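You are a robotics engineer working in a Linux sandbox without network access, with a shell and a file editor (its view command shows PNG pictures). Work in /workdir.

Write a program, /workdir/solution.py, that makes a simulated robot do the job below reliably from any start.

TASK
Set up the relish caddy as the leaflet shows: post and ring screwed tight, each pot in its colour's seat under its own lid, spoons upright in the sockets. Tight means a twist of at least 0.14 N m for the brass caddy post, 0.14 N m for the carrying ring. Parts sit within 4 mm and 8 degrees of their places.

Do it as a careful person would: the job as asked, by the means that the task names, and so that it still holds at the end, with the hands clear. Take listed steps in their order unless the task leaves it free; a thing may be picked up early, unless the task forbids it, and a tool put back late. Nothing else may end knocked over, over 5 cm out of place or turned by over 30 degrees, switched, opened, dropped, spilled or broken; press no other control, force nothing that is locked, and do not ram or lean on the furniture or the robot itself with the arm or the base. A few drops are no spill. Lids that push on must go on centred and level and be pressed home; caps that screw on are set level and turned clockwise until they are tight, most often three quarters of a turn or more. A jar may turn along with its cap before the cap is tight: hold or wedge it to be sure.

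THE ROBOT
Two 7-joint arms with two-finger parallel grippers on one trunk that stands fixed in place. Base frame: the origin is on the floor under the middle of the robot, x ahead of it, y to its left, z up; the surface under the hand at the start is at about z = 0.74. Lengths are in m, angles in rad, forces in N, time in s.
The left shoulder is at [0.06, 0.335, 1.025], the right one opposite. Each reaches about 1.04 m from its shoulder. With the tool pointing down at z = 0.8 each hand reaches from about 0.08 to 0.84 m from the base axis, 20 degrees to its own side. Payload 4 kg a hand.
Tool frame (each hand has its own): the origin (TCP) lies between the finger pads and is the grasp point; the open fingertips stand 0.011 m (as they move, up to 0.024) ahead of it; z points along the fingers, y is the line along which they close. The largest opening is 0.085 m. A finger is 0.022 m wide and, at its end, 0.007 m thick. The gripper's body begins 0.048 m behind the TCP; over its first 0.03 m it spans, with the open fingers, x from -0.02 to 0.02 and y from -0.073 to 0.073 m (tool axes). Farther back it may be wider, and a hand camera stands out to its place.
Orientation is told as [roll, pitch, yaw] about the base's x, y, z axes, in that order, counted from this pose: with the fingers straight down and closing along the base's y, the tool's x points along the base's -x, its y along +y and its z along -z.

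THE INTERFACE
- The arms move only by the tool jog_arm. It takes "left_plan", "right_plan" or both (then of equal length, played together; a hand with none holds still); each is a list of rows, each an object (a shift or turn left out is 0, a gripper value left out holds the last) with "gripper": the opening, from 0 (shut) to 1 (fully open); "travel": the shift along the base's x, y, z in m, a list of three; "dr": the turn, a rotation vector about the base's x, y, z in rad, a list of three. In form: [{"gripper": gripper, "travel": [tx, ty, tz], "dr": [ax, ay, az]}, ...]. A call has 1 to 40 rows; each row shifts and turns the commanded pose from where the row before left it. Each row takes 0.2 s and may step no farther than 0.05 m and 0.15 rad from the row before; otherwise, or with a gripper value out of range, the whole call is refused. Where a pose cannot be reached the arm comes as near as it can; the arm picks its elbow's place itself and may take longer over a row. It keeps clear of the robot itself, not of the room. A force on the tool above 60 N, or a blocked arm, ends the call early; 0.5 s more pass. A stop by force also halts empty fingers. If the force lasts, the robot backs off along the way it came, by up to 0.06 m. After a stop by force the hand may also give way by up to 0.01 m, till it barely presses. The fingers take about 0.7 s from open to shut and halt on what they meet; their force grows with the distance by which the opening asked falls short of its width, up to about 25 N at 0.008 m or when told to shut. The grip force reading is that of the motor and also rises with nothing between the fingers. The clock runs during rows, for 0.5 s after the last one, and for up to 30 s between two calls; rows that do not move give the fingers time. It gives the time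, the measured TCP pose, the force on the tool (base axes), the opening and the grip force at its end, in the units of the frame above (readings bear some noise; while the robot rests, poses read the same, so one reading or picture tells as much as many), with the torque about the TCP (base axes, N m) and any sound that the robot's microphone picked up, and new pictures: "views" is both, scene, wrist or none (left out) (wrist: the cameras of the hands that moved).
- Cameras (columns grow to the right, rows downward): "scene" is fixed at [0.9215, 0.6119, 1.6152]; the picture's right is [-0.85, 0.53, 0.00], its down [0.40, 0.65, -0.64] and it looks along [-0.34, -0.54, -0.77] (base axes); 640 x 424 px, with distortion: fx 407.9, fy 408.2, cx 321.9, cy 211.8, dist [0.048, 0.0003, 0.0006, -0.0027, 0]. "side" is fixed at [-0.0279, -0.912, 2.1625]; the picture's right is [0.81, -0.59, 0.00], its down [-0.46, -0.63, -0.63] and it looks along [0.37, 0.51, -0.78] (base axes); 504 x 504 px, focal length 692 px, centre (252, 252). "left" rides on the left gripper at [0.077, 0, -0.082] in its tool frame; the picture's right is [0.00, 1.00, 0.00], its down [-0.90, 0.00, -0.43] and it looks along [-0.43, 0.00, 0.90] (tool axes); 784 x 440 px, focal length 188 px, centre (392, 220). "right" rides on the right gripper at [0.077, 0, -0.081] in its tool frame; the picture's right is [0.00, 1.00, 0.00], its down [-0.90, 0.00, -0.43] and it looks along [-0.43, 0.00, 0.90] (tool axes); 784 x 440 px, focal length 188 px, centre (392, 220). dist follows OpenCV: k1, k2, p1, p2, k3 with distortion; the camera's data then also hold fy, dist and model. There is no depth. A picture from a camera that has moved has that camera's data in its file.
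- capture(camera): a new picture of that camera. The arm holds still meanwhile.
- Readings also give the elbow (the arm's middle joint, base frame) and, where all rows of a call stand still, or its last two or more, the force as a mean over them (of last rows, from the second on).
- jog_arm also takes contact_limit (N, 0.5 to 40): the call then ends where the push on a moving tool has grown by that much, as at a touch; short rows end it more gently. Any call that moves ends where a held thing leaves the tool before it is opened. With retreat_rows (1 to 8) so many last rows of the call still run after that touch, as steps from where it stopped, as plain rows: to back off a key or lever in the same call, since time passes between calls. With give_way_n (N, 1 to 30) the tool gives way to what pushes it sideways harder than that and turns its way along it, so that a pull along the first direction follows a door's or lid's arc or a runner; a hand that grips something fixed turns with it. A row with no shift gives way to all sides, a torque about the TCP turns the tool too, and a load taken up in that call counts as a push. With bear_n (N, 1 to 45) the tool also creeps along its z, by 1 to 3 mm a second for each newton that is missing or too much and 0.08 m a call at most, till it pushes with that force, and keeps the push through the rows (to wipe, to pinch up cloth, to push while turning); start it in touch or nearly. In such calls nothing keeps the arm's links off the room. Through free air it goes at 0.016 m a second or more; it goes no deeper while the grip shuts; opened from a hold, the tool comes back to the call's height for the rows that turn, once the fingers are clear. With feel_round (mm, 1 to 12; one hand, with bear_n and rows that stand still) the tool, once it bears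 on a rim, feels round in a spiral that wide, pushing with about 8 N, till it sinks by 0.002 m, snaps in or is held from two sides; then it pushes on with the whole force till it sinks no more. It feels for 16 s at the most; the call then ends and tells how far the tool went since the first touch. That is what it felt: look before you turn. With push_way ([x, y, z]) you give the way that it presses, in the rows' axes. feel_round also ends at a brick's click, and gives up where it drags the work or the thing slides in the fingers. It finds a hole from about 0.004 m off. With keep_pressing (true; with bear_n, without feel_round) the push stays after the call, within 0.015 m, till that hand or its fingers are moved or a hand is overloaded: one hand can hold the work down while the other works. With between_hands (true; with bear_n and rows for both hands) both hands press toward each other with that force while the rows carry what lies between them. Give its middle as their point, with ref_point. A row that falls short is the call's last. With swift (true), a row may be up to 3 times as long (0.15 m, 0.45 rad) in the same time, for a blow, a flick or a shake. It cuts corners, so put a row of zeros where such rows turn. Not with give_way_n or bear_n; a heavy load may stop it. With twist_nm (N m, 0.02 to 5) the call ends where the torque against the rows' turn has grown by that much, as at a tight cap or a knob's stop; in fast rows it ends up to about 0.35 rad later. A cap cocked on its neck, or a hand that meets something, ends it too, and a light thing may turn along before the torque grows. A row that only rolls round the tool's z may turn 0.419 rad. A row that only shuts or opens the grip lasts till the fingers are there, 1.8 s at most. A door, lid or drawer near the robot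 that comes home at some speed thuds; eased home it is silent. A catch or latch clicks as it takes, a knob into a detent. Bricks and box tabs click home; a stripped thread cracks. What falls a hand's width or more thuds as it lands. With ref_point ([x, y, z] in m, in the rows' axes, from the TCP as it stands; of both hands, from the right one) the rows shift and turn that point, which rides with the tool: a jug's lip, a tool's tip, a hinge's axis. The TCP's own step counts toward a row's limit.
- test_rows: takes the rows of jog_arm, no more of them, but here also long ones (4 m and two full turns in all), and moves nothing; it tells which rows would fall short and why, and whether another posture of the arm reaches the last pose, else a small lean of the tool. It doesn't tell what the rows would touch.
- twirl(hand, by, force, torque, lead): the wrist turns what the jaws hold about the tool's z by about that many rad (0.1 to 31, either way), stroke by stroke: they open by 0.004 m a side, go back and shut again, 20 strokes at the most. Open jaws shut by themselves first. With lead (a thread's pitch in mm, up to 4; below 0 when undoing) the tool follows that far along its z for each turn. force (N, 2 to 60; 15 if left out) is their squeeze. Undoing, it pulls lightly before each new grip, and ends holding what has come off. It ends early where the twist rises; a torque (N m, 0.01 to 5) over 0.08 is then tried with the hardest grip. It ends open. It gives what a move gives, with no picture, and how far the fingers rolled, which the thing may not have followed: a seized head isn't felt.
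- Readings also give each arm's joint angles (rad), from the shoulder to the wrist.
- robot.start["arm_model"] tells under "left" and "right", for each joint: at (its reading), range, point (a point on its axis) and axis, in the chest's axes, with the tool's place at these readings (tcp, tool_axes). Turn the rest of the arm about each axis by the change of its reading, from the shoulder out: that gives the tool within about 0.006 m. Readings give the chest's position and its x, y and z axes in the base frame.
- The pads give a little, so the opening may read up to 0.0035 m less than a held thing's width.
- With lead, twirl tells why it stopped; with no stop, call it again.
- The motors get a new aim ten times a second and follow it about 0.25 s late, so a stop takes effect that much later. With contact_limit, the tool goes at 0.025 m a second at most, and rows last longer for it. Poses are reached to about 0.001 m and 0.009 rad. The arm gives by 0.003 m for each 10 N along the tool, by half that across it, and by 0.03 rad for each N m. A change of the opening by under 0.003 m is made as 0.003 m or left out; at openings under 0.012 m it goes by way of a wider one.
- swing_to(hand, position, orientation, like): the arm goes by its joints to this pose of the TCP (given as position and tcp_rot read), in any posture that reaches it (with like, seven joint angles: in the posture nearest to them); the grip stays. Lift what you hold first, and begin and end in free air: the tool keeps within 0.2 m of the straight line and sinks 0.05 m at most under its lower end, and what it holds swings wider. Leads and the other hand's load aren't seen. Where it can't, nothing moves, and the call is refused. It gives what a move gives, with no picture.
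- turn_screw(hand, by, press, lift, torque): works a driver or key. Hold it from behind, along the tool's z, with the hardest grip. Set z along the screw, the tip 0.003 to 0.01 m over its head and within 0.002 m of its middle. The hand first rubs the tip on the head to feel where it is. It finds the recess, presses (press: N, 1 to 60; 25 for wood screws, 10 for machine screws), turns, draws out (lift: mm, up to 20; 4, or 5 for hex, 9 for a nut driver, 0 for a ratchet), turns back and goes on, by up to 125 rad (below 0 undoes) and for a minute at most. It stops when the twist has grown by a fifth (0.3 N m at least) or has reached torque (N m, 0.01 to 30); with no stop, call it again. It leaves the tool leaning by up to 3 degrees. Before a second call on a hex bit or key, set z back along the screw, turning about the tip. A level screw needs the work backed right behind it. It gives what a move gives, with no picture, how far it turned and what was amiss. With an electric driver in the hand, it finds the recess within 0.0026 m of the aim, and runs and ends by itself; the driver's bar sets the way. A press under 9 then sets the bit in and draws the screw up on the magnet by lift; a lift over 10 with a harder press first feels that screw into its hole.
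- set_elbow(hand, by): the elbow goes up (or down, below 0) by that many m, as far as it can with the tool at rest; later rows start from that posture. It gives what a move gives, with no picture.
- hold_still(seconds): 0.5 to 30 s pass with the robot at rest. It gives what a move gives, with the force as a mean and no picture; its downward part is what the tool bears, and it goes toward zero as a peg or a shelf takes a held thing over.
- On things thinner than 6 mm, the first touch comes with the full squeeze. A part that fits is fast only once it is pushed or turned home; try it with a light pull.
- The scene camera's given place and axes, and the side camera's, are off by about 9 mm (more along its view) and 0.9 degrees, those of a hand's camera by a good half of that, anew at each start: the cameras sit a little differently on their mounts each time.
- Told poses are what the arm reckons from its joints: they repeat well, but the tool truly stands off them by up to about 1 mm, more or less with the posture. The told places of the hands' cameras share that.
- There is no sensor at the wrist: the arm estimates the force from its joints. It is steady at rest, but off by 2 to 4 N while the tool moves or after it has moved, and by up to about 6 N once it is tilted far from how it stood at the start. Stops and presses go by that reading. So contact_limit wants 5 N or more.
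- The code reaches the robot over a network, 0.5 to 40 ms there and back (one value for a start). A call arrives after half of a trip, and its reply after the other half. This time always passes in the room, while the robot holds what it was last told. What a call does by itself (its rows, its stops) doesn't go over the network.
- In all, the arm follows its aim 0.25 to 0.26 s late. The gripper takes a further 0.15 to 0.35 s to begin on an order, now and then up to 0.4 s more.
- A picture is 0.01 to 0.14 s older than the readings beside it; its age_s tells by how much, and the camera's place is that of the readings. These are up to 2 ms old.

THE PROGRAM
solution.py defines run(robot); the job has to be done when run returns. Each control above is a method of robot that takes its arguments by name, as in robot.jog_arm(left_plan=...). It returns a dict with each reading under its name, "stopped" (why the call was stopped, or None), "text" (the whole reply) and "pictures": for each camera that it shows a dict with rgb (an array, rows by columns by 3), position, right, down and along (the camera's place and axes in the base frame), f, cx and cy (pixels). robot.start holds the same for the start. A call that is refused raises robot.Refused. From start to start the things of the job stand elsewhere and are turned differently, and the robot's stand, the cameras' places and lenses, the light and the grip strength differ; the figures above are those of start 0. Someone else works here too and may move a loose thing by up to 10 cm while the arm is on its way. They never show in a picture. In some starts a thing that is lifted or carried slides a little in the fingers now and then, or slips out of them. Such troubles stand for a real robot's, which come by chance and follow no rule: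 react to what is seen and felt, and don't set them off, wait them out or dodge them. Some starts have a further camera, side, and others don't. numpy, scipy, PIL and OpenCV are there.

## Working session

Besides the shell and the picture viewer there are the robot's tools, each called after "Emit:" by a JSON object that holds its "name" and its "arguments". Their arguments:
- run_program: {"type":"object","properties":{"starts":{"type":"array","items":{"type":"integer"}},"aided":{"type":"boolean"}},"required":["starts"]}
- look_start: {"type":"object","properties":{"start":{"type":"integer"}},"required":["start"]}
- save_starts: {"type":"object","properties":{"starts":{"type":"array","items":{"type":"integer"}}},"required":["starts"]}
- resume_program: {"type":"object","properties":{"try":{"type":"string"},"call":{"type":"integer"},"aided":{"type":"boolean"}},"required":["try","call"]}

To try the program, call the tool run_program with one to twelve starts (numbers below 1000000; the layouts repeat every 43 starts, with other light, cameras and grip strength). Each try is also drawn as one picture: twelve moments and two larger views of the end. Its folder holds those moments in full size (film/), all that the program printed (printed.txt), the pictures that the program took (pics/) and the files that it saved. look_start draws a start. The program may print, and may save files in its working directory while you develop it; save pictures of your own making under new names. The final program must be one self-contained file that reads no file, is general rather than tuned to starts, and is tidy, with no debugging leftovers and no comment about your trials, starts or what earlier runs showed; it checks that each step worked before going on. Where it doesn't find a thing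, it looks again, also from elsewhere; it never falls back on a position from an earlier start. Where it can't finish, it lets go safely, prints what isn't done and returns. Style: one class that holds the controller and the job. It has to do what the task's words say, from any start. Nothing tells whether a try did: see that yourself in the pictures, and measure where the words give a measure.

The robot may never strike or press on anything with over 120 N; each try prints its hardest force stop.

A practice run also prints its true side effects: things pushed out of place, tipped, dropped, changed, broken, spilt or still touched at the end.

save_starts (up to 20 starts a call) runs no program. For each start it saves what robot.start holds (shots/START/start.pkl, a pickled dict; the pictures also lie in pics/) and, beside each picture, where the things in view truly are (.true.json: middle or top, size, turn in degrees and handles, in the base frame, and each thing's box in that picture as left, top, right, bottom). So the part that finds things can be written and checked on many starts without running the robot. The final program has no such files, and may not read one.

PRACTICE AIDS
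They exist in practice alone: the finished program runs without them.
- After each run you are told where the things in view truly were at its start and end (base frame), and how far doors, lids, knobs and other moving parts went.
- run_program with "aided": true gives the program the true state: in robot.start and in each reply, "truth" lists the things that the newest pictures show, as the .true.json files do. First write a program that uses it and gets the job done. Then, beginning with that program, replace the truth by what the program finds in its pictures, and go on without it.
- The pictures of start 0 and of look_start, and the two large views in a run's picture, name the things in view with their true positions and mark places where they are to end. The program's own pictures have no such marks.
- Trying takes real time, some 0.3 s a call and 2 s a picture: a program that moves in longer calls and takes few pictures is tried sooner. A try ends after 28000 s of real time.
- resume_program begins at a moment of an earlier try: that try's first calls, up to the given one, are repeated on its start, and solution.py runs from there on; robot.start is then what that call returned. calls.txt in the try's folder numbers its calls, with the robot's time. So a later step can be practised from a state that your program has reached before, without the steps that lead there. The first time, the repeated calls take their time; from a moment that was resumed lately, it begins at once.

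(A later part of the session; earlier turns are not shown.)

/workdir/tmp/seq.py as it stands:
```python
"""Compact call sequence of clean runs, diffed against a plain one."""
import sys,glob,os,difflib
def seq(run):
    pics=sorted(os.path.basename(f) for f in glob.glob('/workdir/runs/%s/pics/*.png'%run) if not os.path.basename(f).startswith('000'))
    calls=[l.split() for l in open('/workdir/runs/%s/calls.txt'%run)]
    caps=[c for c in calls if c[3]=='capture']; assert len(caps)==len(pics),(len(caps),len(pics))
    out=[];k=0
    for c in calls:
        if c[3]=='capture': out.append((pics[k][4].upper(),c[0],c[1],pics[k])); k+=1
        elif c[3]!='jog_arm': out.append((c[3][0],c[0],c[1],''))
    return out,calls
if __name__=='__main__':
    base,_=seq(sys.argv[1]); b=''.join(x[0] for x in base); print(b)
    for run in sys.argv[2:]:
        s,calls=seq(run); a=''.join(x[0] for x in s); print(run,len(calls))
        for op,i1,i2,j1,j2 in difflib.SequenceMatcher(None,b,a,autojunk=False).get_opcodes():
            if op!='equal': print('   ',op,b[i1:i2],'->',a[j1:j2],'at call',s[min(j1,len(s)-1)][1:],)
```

Emit:
{"name": "resume_program", "arguments": {"try": "037_start79", "call": 170, "aided": true}}

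```text
start 79: the program ran to its end; ended at 527 s after 111 calls; force stops 0; side effects: cd handle is still touched; picture: runs/039_start79/film.png
truly, at the start (base frame, m): caddy foot middle [0.618, 0.136, 0.773], turned 72.0 degrees; caddy turntable middle [0.62, 0.47, 0.761], turned -54.0 degrees; red relish pot middle [0.632, -0.205, 0.771], turned -91.0 degrees; red pot lid middle [0.543, -0.128, 0.759], turned -91.0 degrees; green relish pot middle [0.633, -0.053, 0.771], turned -91.0 degrees; green pot lid middle [0.541, -0.28, 0.759], turned -91.0 degrees; yellow relish pot middle [0.631, -0.281, 0.771], turned -91.0 degrees; yellow pot lid middle [0.543, -0.052, 0.759], turned -91.0 degrees; blue relish pot middle [0.633, -0.129, 0.771], turned -91.0 degrees; blue pot lid middle [0.542, -0.204, 0.759], turned -91.0 degrees; relish spoon middle [0.715, -0.078, 0.793], turned -91.0 degrees; relish spoon middle [0.715, -0.138, 0.793], turned -91.0 degrees; relish spoon middle [0.714, -0.198, 0.793], turned -91.0 degrees; relish spoon middle [0.714, -0.258, 0.793], turned -91.0 degrees; brass caddy post middle [0.697, 0.321, 0.791], turned -89.0 degrees; carrying ring middle [0.547, 0.319, 0.771], turned -89.0 degrees
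truly, at the end (base frame, m): caddy turntable middle [0.619, 0.135, 0.777], turned -66.0 degrees; red relish pot middle [0.632, -0.205, 0.771], turned -91.0 degrees; red pot lid middle [0.543, -0.128, 0.759], turned -91.0 degrees; green relish pot middle [0.633, -0.053, 0.771], turned -91.0 degrees; green pot lid middle [0.541, -0.28, 0.759], turned -91.0 degrees; yellow relish pot middle [0.631, -0.281, 0.771], turned -91.0 degrees; yellow pot lid middle [0.543, -0.052, 0.759], turned -91.0 degrees; blue relish pot middle [0.633, -0.129, 0.771], turned -91.0 degrees; blue pot lid middle [0.542, -0.204, 0.759], turned -91.0 degrees; relish spoon middle [0.715, -0.078, 0.793], turned -91.0 degrees; relish spoon middle [0.715, -0.138, 0.793], turned -91.0 degrees; relish spoon middle [0.714, -0.198, 0.793], turned -91.0 degrees; relish spoon middle [0.714, -0.258, 0.793], turned -91.0 degrees; brass caddy post middle [0.619, 0.135, 0.843], turned 148.0 degrees; carrying ring middle [0.619, 0.135, 0.909], turned -152.0 degrees; relish tray middle [0.617, -0.167, 0.753], turned -91.0 degrees
open 0.07 46.8 0.0127 [None, 167, -133]
free [0.13, 0.08, 0.15, 0.11, 0.05, 0.02, 0.02, 0.1]
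shut 0.14 46.9 0.0056 [None, 167, -133]
way 1
47.6 T-0.02 o5.6 | 48.6 T-0.08 o5.6 None 167 -132 | 49.7 T-0.11 o5.6 | 50.3 T-0.21 o5.6 None 168 -130 | 51.3 T-0.18 o5.6 | 52.4 T-0.26 o5.6 None 168 -128 | 53.5 T-0.25 o5.6 | 54.5 T-0.29 o5.6 None 169 -126 | 55.6 T-0.21 o5.6 | 56.5 T-0.31 o5.6 None 169 -124 | 57.6 T-0.22 o5.6 | 58.6 T-0.12 o5.6 None 169 -122 | 59.3 T-0.14 o5.6 | 60.5 T-0.24 o5.6 None 169 -120 | 61.7 T-0.07 o5.6 | 62.4 T-0.12 o5.6 None 169 -118 | 63.6 T-0.11 o5.6 | 64.6 T-0.08 o5.6 None 169 -116 | 65.9 T0.00 o5.6 | 66.7 T-0.01 o5.6 None 169 -114 | 67.5 T-0.08 o5.6 | 68.6 T-0.14 o5.6 None 169 -112 | 
way -1
68.2 T0.13 o5.6 | 67.3 T0.08 o5.6 None 169 -113 | 66.1 T0.13 o5.6 | 65.4 T0.24 o5.6 None 169 -114 | 64.1 T0.24 o5.6 | 63.2 T0.28 o5.6 None 169 -116 | 62.2 T0.24 o5.6 | 61.4 T0.30 o5.6 None 169 -118 | 60.0 T0.16 o5.6 | 59.4 T0.19 o5.6 None 169 -120 | 58.2 T0.17 o5.6 | 57.6 T0.24 o5.6 None 169 -122 | 56.3 T0.31 o5.6 | 55.3 T0.35 o5.6 None 169 -124 | 54.2 T0.42 o5.6 | 53.2 T0.41 o5.6 None 169 -126 | 52.2 T0.12 o5.6 | 51.2 T0.23 o5.6 None 168 -128 | 50.2 T0.25 o5.6 | 49.6 T0.33 o5.6 None 167 -130 | 48.5 T0.13 o5.6 | 47.4 T0.26 o5.6 None 167 -132 | 46.3 T0.26 o5.6 | 45.7 T0.54 o6.0 None 167 -133 | 45.1 T0.73 o6.0 | 44.1 T0.57 o6.4 None 167 -134 | 43.1 T0.58 o6.0 | 42.2 T0.53 o6.4 None 165 -136 | 41.3 T0.59 o6.4 | 40.3 T0.70 o6.4 None 163 -138 | 39.1 T0.69 o6.4 | 38.2 T0.66 o6.0 None 160 -140 | 37.2 T0.54 o6.0 | 36.3 T0.65 o6.4 None 159 -141 | 35.2 T0.70 o6.4 | 34.2 T0.60 o6.4 None 157 -144 | 33.2 T0.54 o6.4 | 32.2 T0.48 o6.4 None 155 -146 | 31.1 T0.66 o6.4 | 30.2 T0.64 o6.4 None 153 -148 | 29.1 T0.64 o6.4 | 28.1 T0.67 o6.4 None 151 -150 | 27.0 T0.74 o6.4 | 26.0 T0.73 o6.4 None 148 -152 |
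```

```bash
cd /workdir; cp tmp/final_037.py solution.py
```

```text
(no output)
```

```bash
cd /workdir; cat > tmp/cs.py <<'E'
import sys,cv2,numpy as np
sys.path.insert(0,'/workdir/tmp')
from seq import seq
out=sys.argv[1]; ims=[]
for spec in sys.argv[2:]:
    run,a,n=spec.split(':'); s=[x for x in seq(run)[0] if x[3] and int(x[1])>=int(a)][:int(n)]
    for x in s:
        im=cv2.resize(cv2.imread('/workdir/runs/%s/pics/%s'%(run,x[3]))[:380,60:724],None,fx=.56,fy=.56,interpolation=cv2.INTER_AREA)
        cv2.putText(im,'%s %s c%s %ss'%(run[-2:],x[0],x[1],x[2]),(4,14),0,.45,(0,255,255),1); ims.append(im)
while len(ims)%4: ims.append(0*ims[0])
cv2.imwrite(out,np.vstack([np.hstack(ims[i:i+4]) for i in range(0,len(ims),4)]))
E
python3 tmp/cs.py tmp/a.png 037_start72:208:12 037_start80:272:16; python3 tmp/cs.py tmp/b.png 037_start72:34:12 037_start74:30:12
```

```text
(no output)
```

View /workdir/tmp/a.png

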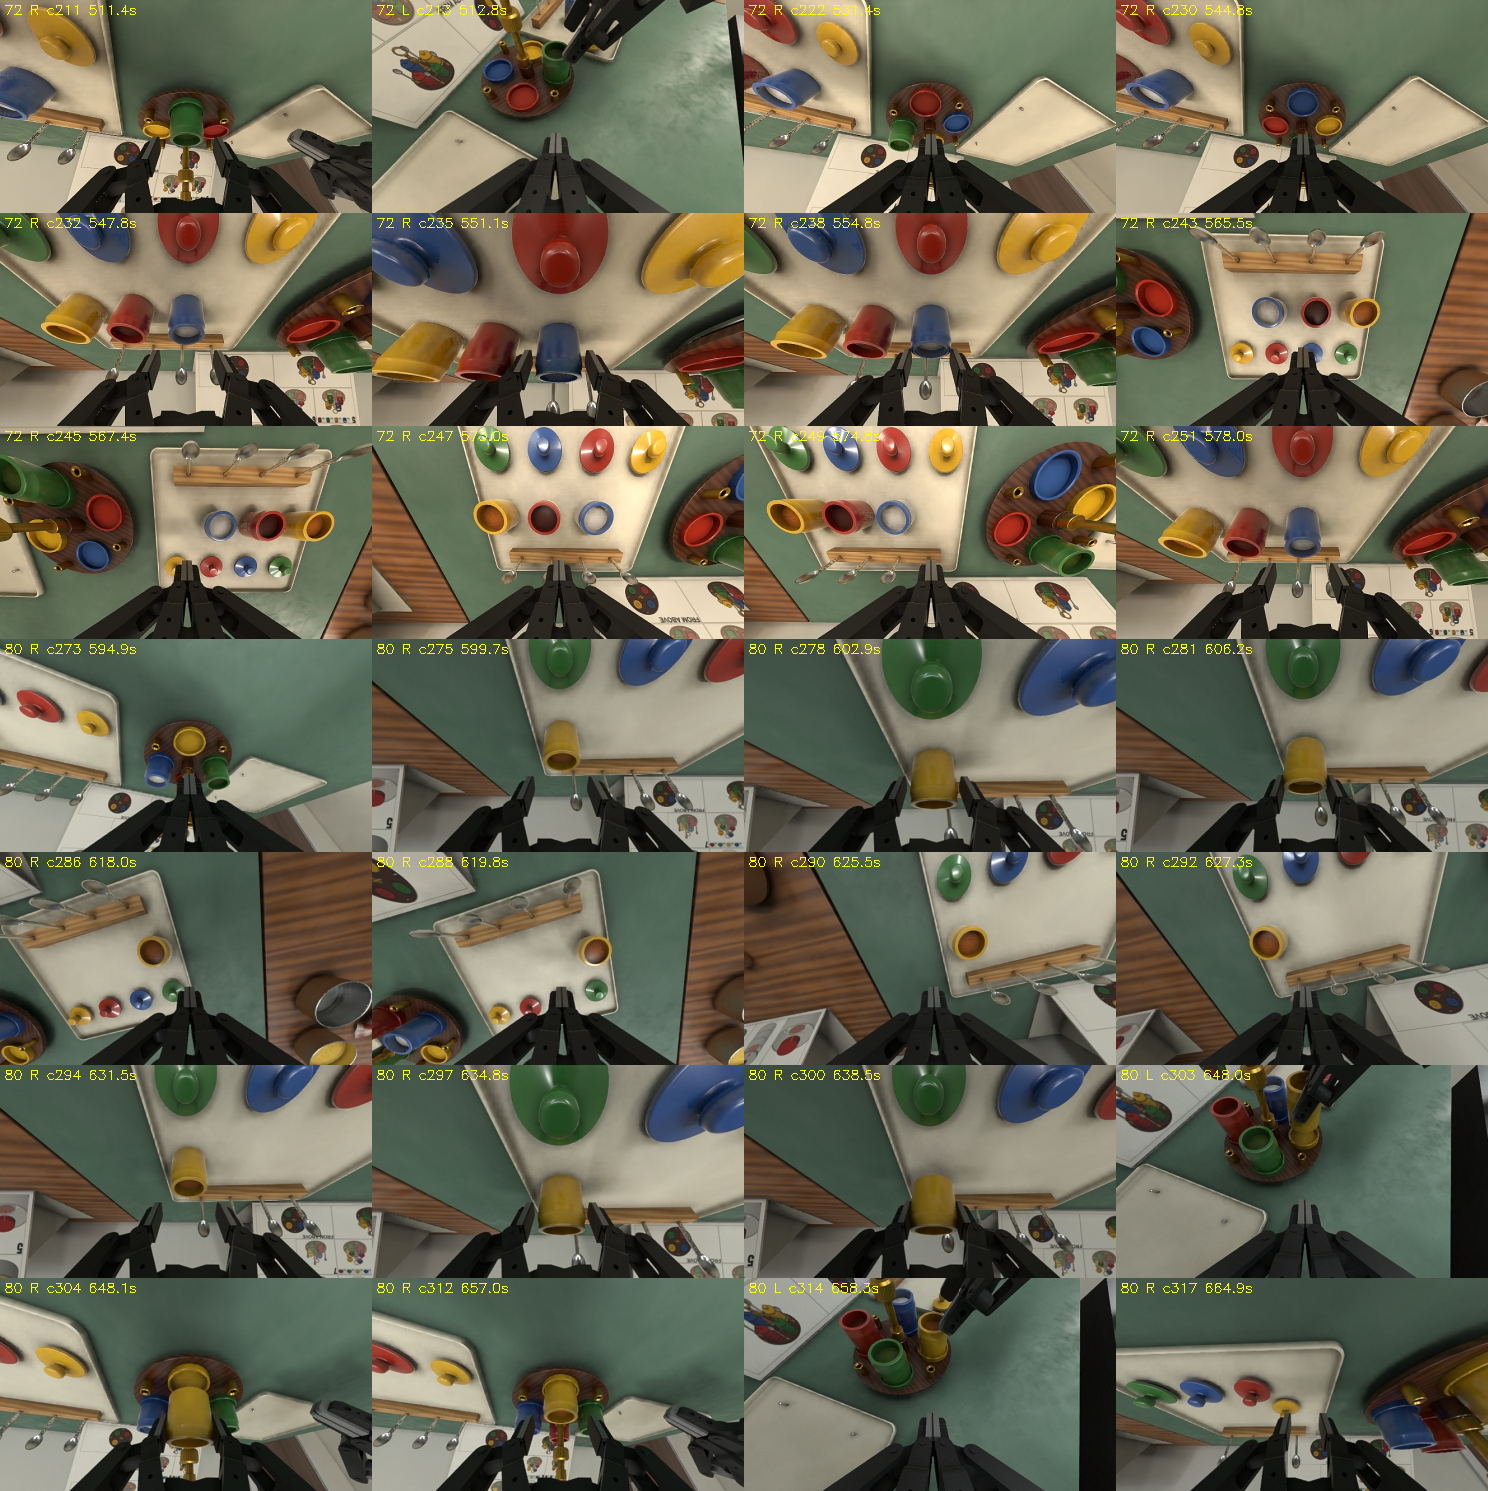

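View /workdir/tmp/b.png

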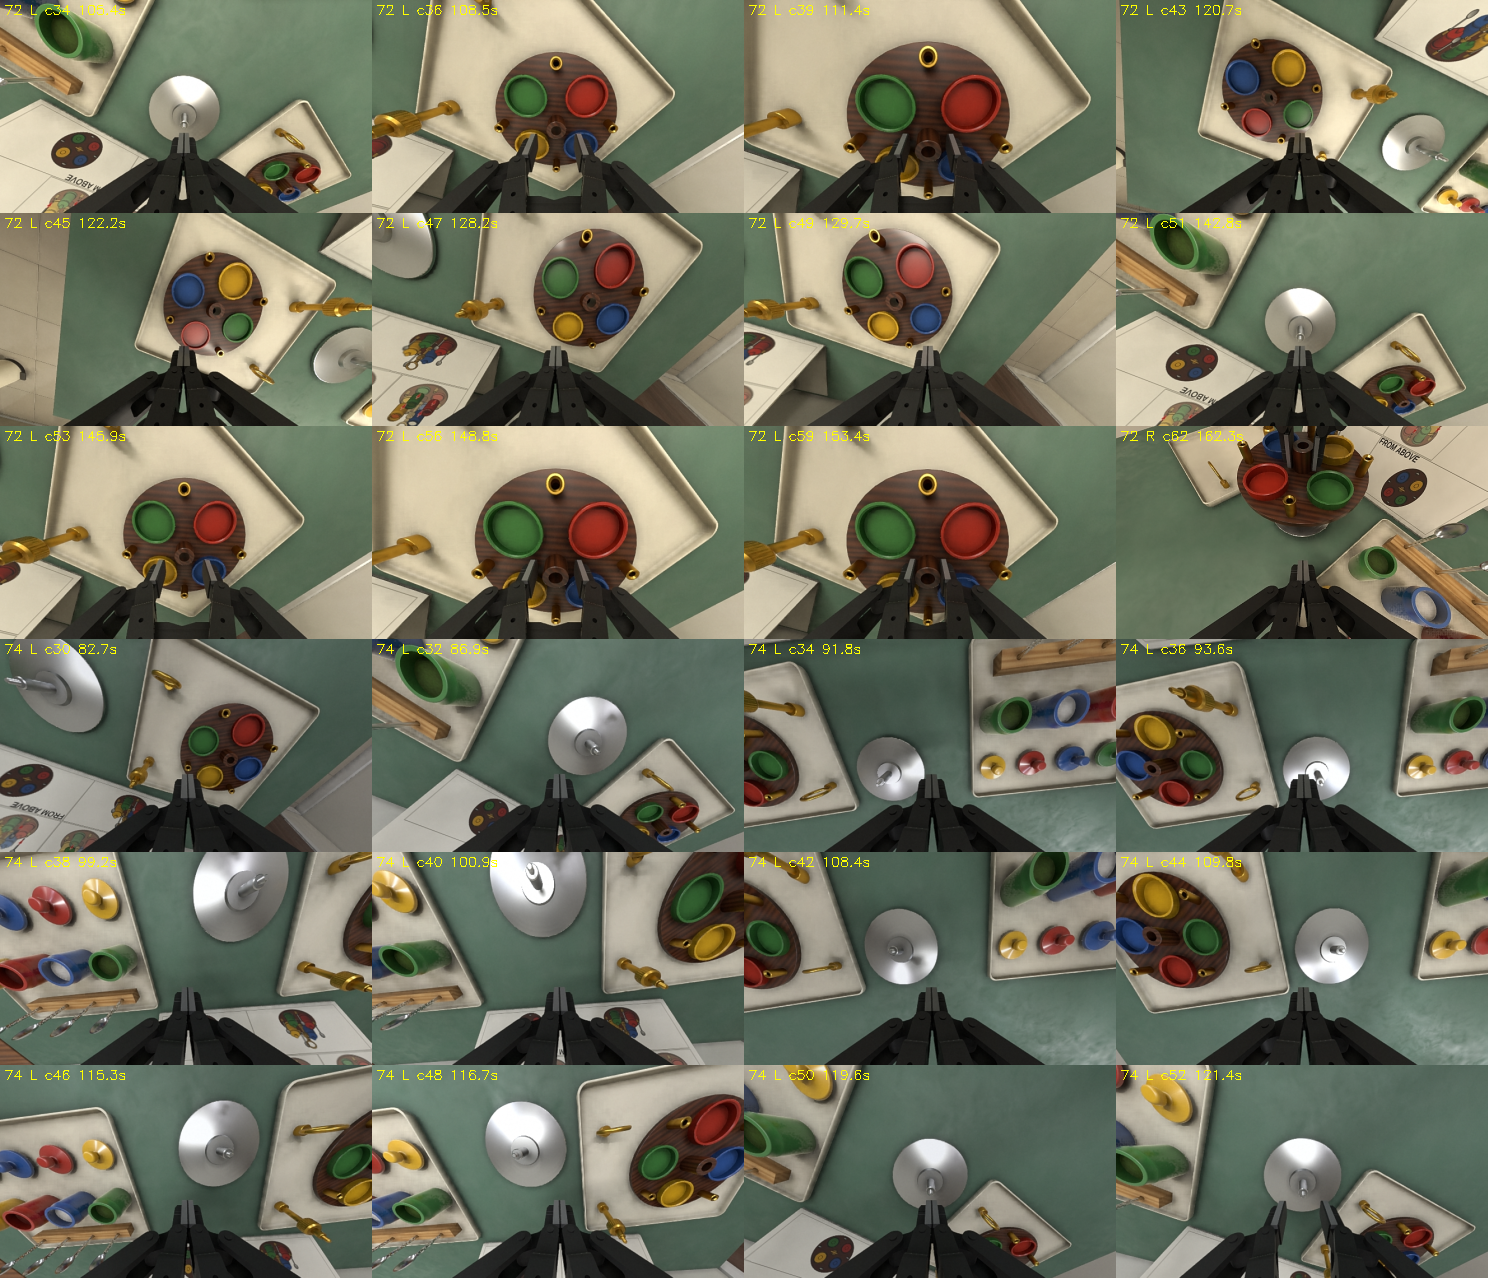

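```bash
cd /workdir; python3 - <<'E'
import sys; sys.path.insert(0,'tmp')
from seq import seq
def show(run,a,b):
    s,c=seq(run); cam={x[1]:x[0] for x in s}
    print(run[-2:],' '.join('%s:%s%s'%(x[0],cam.get(x[0],'j'),x[1]) for x in c if a<=int(x[0])<=b))
show('037_start72',36,44); show('037_start72',235,244); show('037_start80',278,287)
show('037_start78',18,52); show('037_start74',128,150); show('037_start76',218,242); show('037_start79',224,246); show('037_start82',172,196);show('037_start82',520,550);show('037_start78',520,550); show('037_start80',314,332); show('037_start76',362,384)
E
```

```text
72 36:L108.5 37:j109.5 38:j111.4 39:L111.4 40:j113.2 41:j114.7 42:j120.7 43:L120.7 44:j122.2
72 235:R551.1 236:j552.9 237:j554.8 238:R554.8 239:j556.3 240:j557.4 241:j558.7 242:j565.5 243:R565.5 244:j567.4
80 278:R602.9 279:j604.7 280:j606.2 281:R606.2 282:j608.4 283:j609.5 284:j610.9 285:j618.0 286:R618.0 287:j619.8
78 18:j50.7 19:j55.9 20:L55.9 21:j58.5 22:L58.5 23:j72.2 24:L72.3 25:j77.7 26:L77.8 27:j87.7 28:L87.7 29:j90.7 30:L90.7 31:j94.1 32:L94.2 33:j97.6 34:L97.6 35:j102.1 36:L102.1 37:j104.5 38:L104.5 39:j109.5 40:L109.6 41:j112.7 42:L112.7 43:j113.7 44:j116.1 45:L116.1 46:j118.1 47:j119.4 48:L119.5 49:j125.6 50:j129.0 51:R129.0 52:L129.1
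74 128:j296.5 129:j297.8 130:L297.8 131:j300.9 132:R301.0 133:j304.3 134:j307.5 135:L307.5 136:j308.3 137:j310.6 138:L310.6 139:j312.0 140:j313.3 141:j320.9 142:j323.7 143:R323.7 144:L323.7 145:j327.3 146:j329.2 147:j331.9 148:R331.9 149:L332.0 150:j334.3
76 218:j516.3 219:j519.4 220:L519.5 221:R519.5 222:j522.0 223:j522.7 224:j524.5 225:j525.6 226:j527.4 227:j528.7 228:L528.8 229:R528.9 230:j531.1 231:j533.3 232:j534.4 233:j535.9 234:R536.0 235:j536.9 236:L537.0 237:j540.2 238:j542.9 239:j545.3 240:j546.4 241:j550.0 242:j551.1
79 224:R534.6 225:j537.9 226:R537.9 227:j538.8 228:j541.1 229:R541.1 230:j542.8 231:j544.1 232:R544.1 233:j548.8 234:j551.9 235:L551.9 236:R551.9 237:j554.3 238:j556.0 239:j557.1 240:j558.8 241:j560.1 242:L560.1 243:R560.2 244:j562.5 245:j563.2 246:j565.5
82 172:R441.3 173:j444.2 174:R444.2 175:j445.1 176:j447.5 177:R447.5 178:j449.2 179:j450.5 180:R450.6 181:j454.8 182:j457.9 183:L457.9 184:R458.0 185:j460.2 186:j460.9 187:j461.6 188:j462.4 189:j464.0 190:j465.1 191:j466.9 192:j467.8 193:L467.9 194:R467.9 195:j470.3 196:j471.0
82 520:j971.8 521:j975.6 522:j976.7 523:j978.2 524:j980.5 525:R980.5 526:j984.0 527:R984.1 528:j985.0 529:j988.5 530:R988.5 531:j990.1 532:j991.5 533:j996.4 534:j999.5 535:L999.5 536:R999.6 537:j1001.9 538:j1003.4 539:j1004.5 540:j1006.3 541:j1007.2 542:L1007.2 543:R1007.3 544:j1009.3 545:j1012.3 546:j1013.7 547:j1015.4 548:R1015.4 549:j1016.4 550:L1016.4
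78 520:j989.6 521:j991.7 522:R991.8 523:j995.3 524:R995.4 525:j996.3 526:j999.8 527:R999.8 528:j1001.2 529:j1002.6 530:j1007.6 531:j1011.0 532:L1011.0 533:R1011.1 534:j1013.3 535:j1014.0 536:j1014.8 537:j1015.5 538:j1017.0 539:j1018.2 540:j1020.1 541:j1021.4 542:L1021.5 543:R1021.5 544:j1023.6 545:j1026.7 546:j1028.0 547:j1029.8 548:R1029.8 549:j1031.2 550:L1031.2
80 314:L658.3 315:j661.7 316:j664.9 317:R664.9 318:j667.2 319:R667.2 320:j669.4 321:R669.4 322:j670.2 323:j671.8 324:R671.8 325:j673.1 326:j674.5 327:R674.5 328:j678.5 329:j681.8 330:L681.8 331:R681.9 332:j684.0
76 362:j733.4 363:j735.6 364:j738.1 365:j739.2 366:j742.8 367:j743.9 368:j745.5 369:j747.4 370:R747.5 371:j751.1 372:R751.1 373:j753.5 374:R753.5 375:j754.4 376:j755.9 377:R755.9 378:j757.4 379:j758.7 380:R758.7 381:j763.5 382:j767.4 383:L767.4 384:R767.5
```

```bash
cd /workdir; python3 tmp/cs.py tmp/a.png 037_start74:143:4 037_start76:220:4 037_start79:235:4 037_start82:183:4 037_start82:535:4 037_start78:532:4 037_start80:317:4 037_start76:370:4; python3 tmp/cs.py tmp/b.png 037_start78:20:12
```

```text
(no output)
```

View /workdir/tmp/a.png

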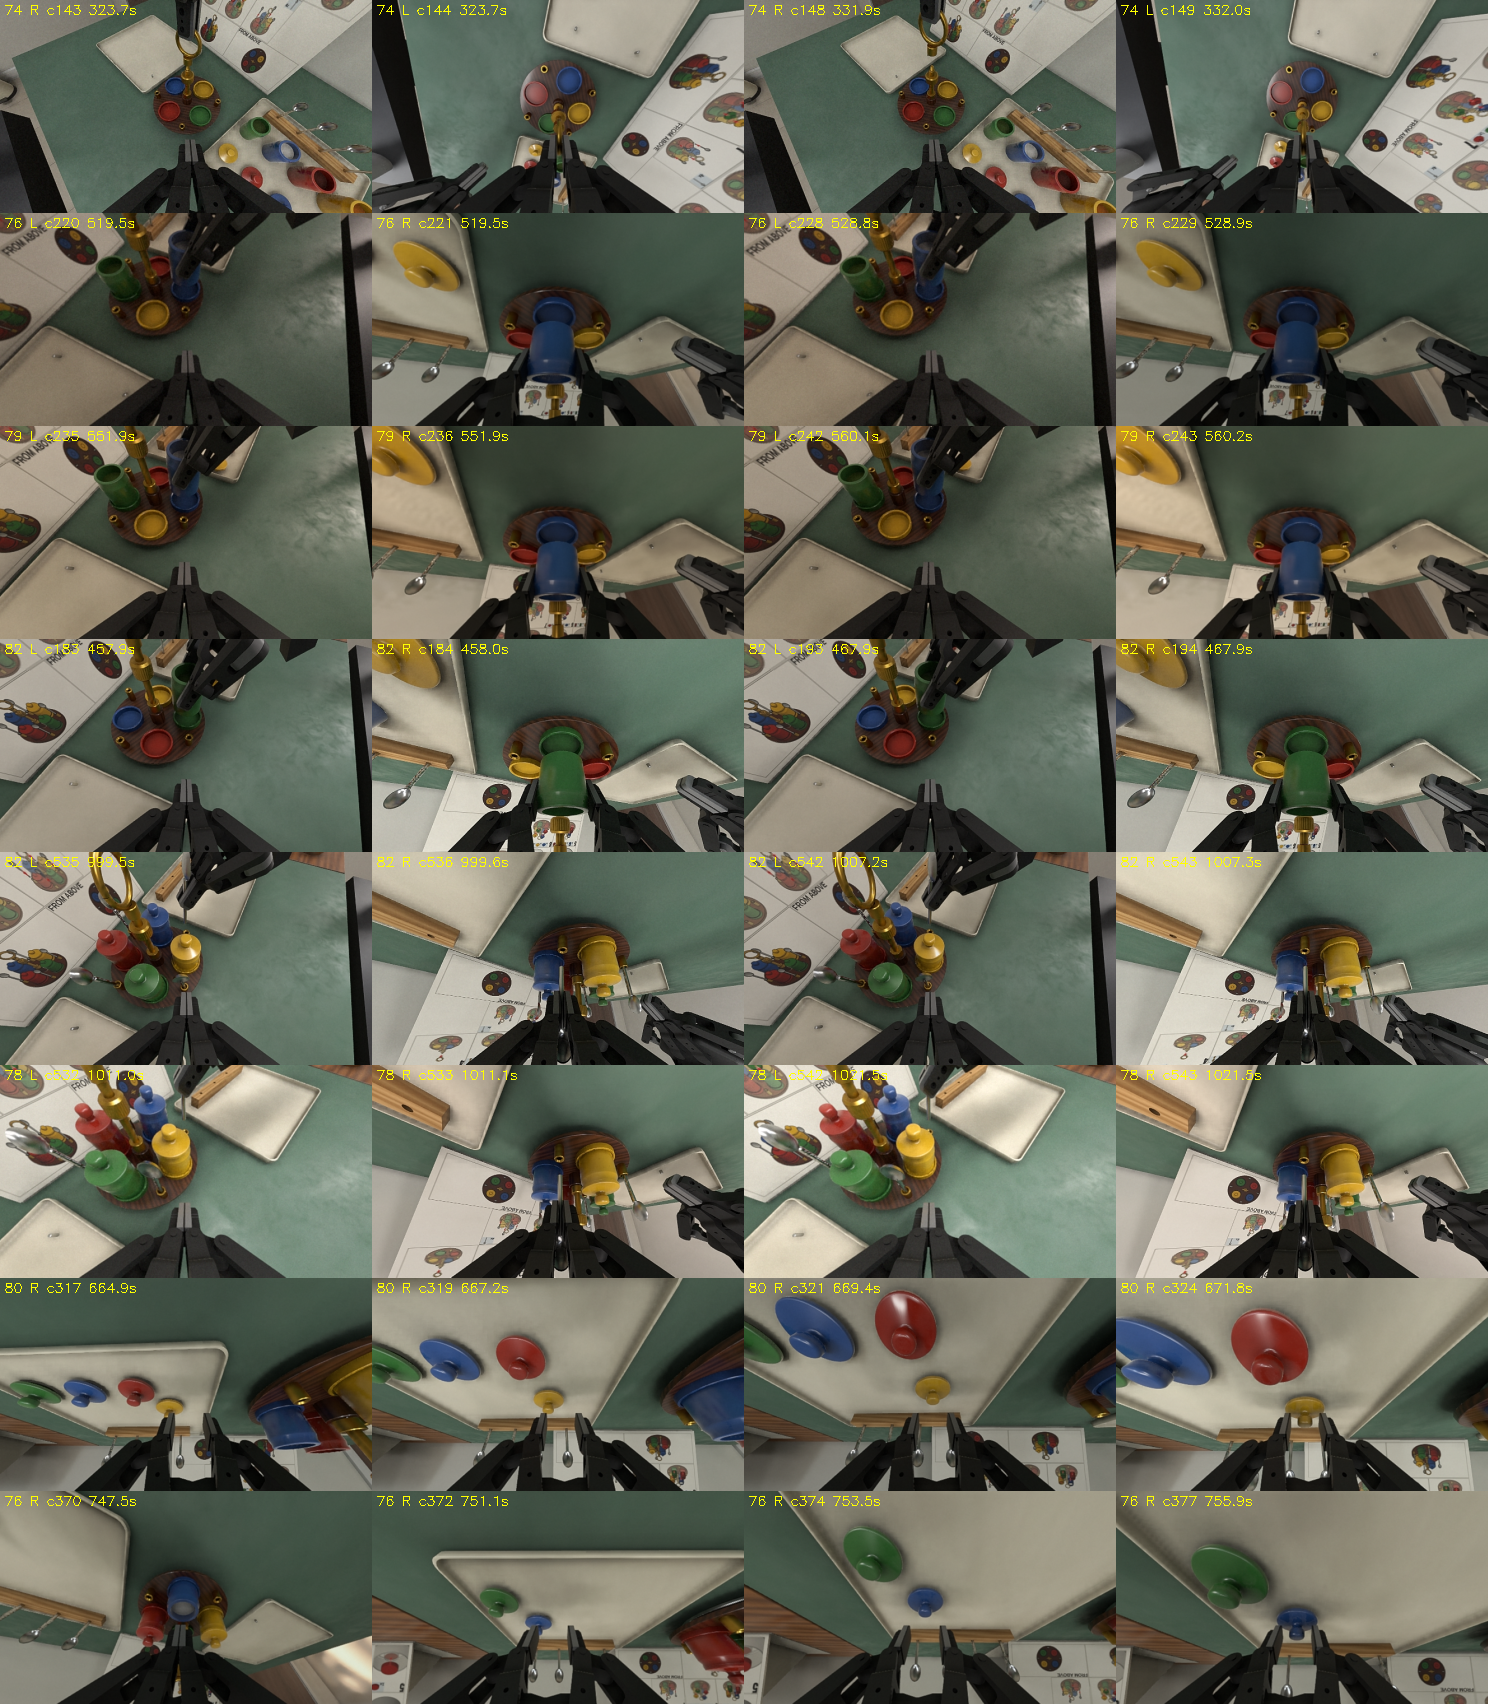

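View /workdir/tmp/b.png

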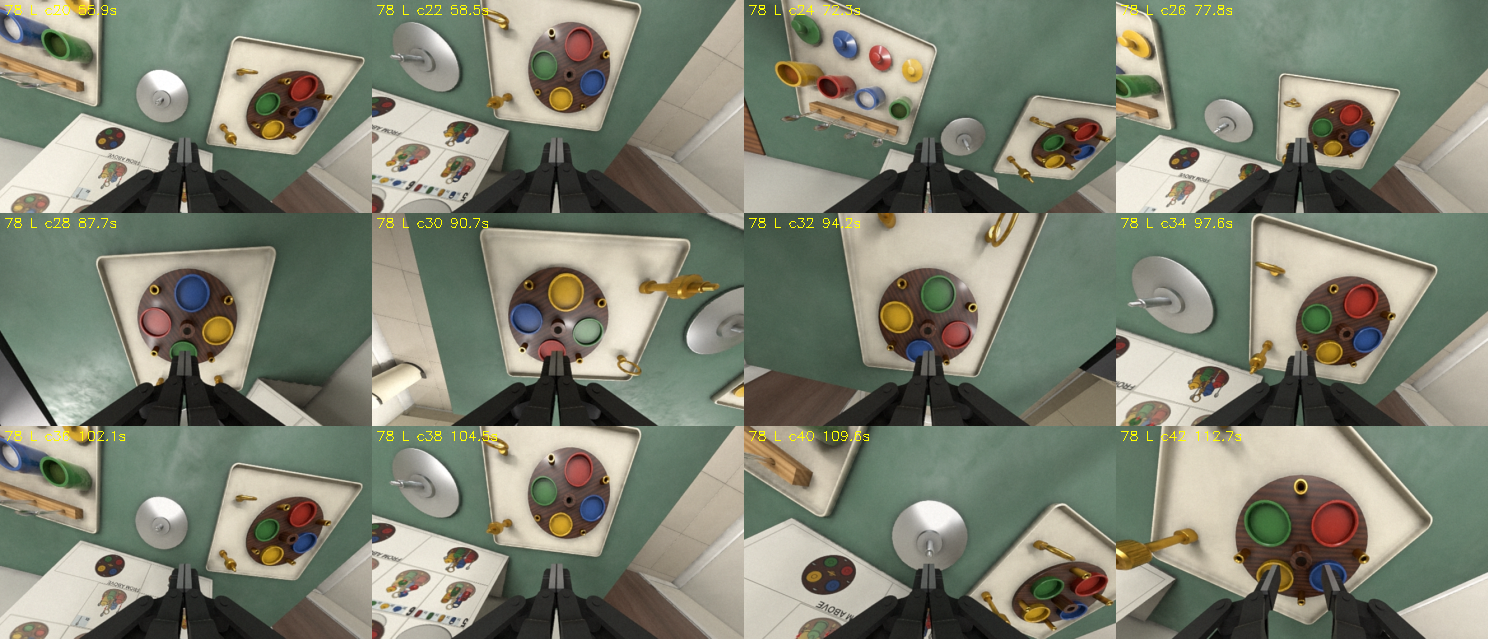

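```bash
cd /workdir; cmp solution.py tmp/clean.py && echo clean
du -sh runs; df -h /workdir | tail -1
```

```text
clean
12G	runs
/dev/vda        252G   14G   68G  17% /
```

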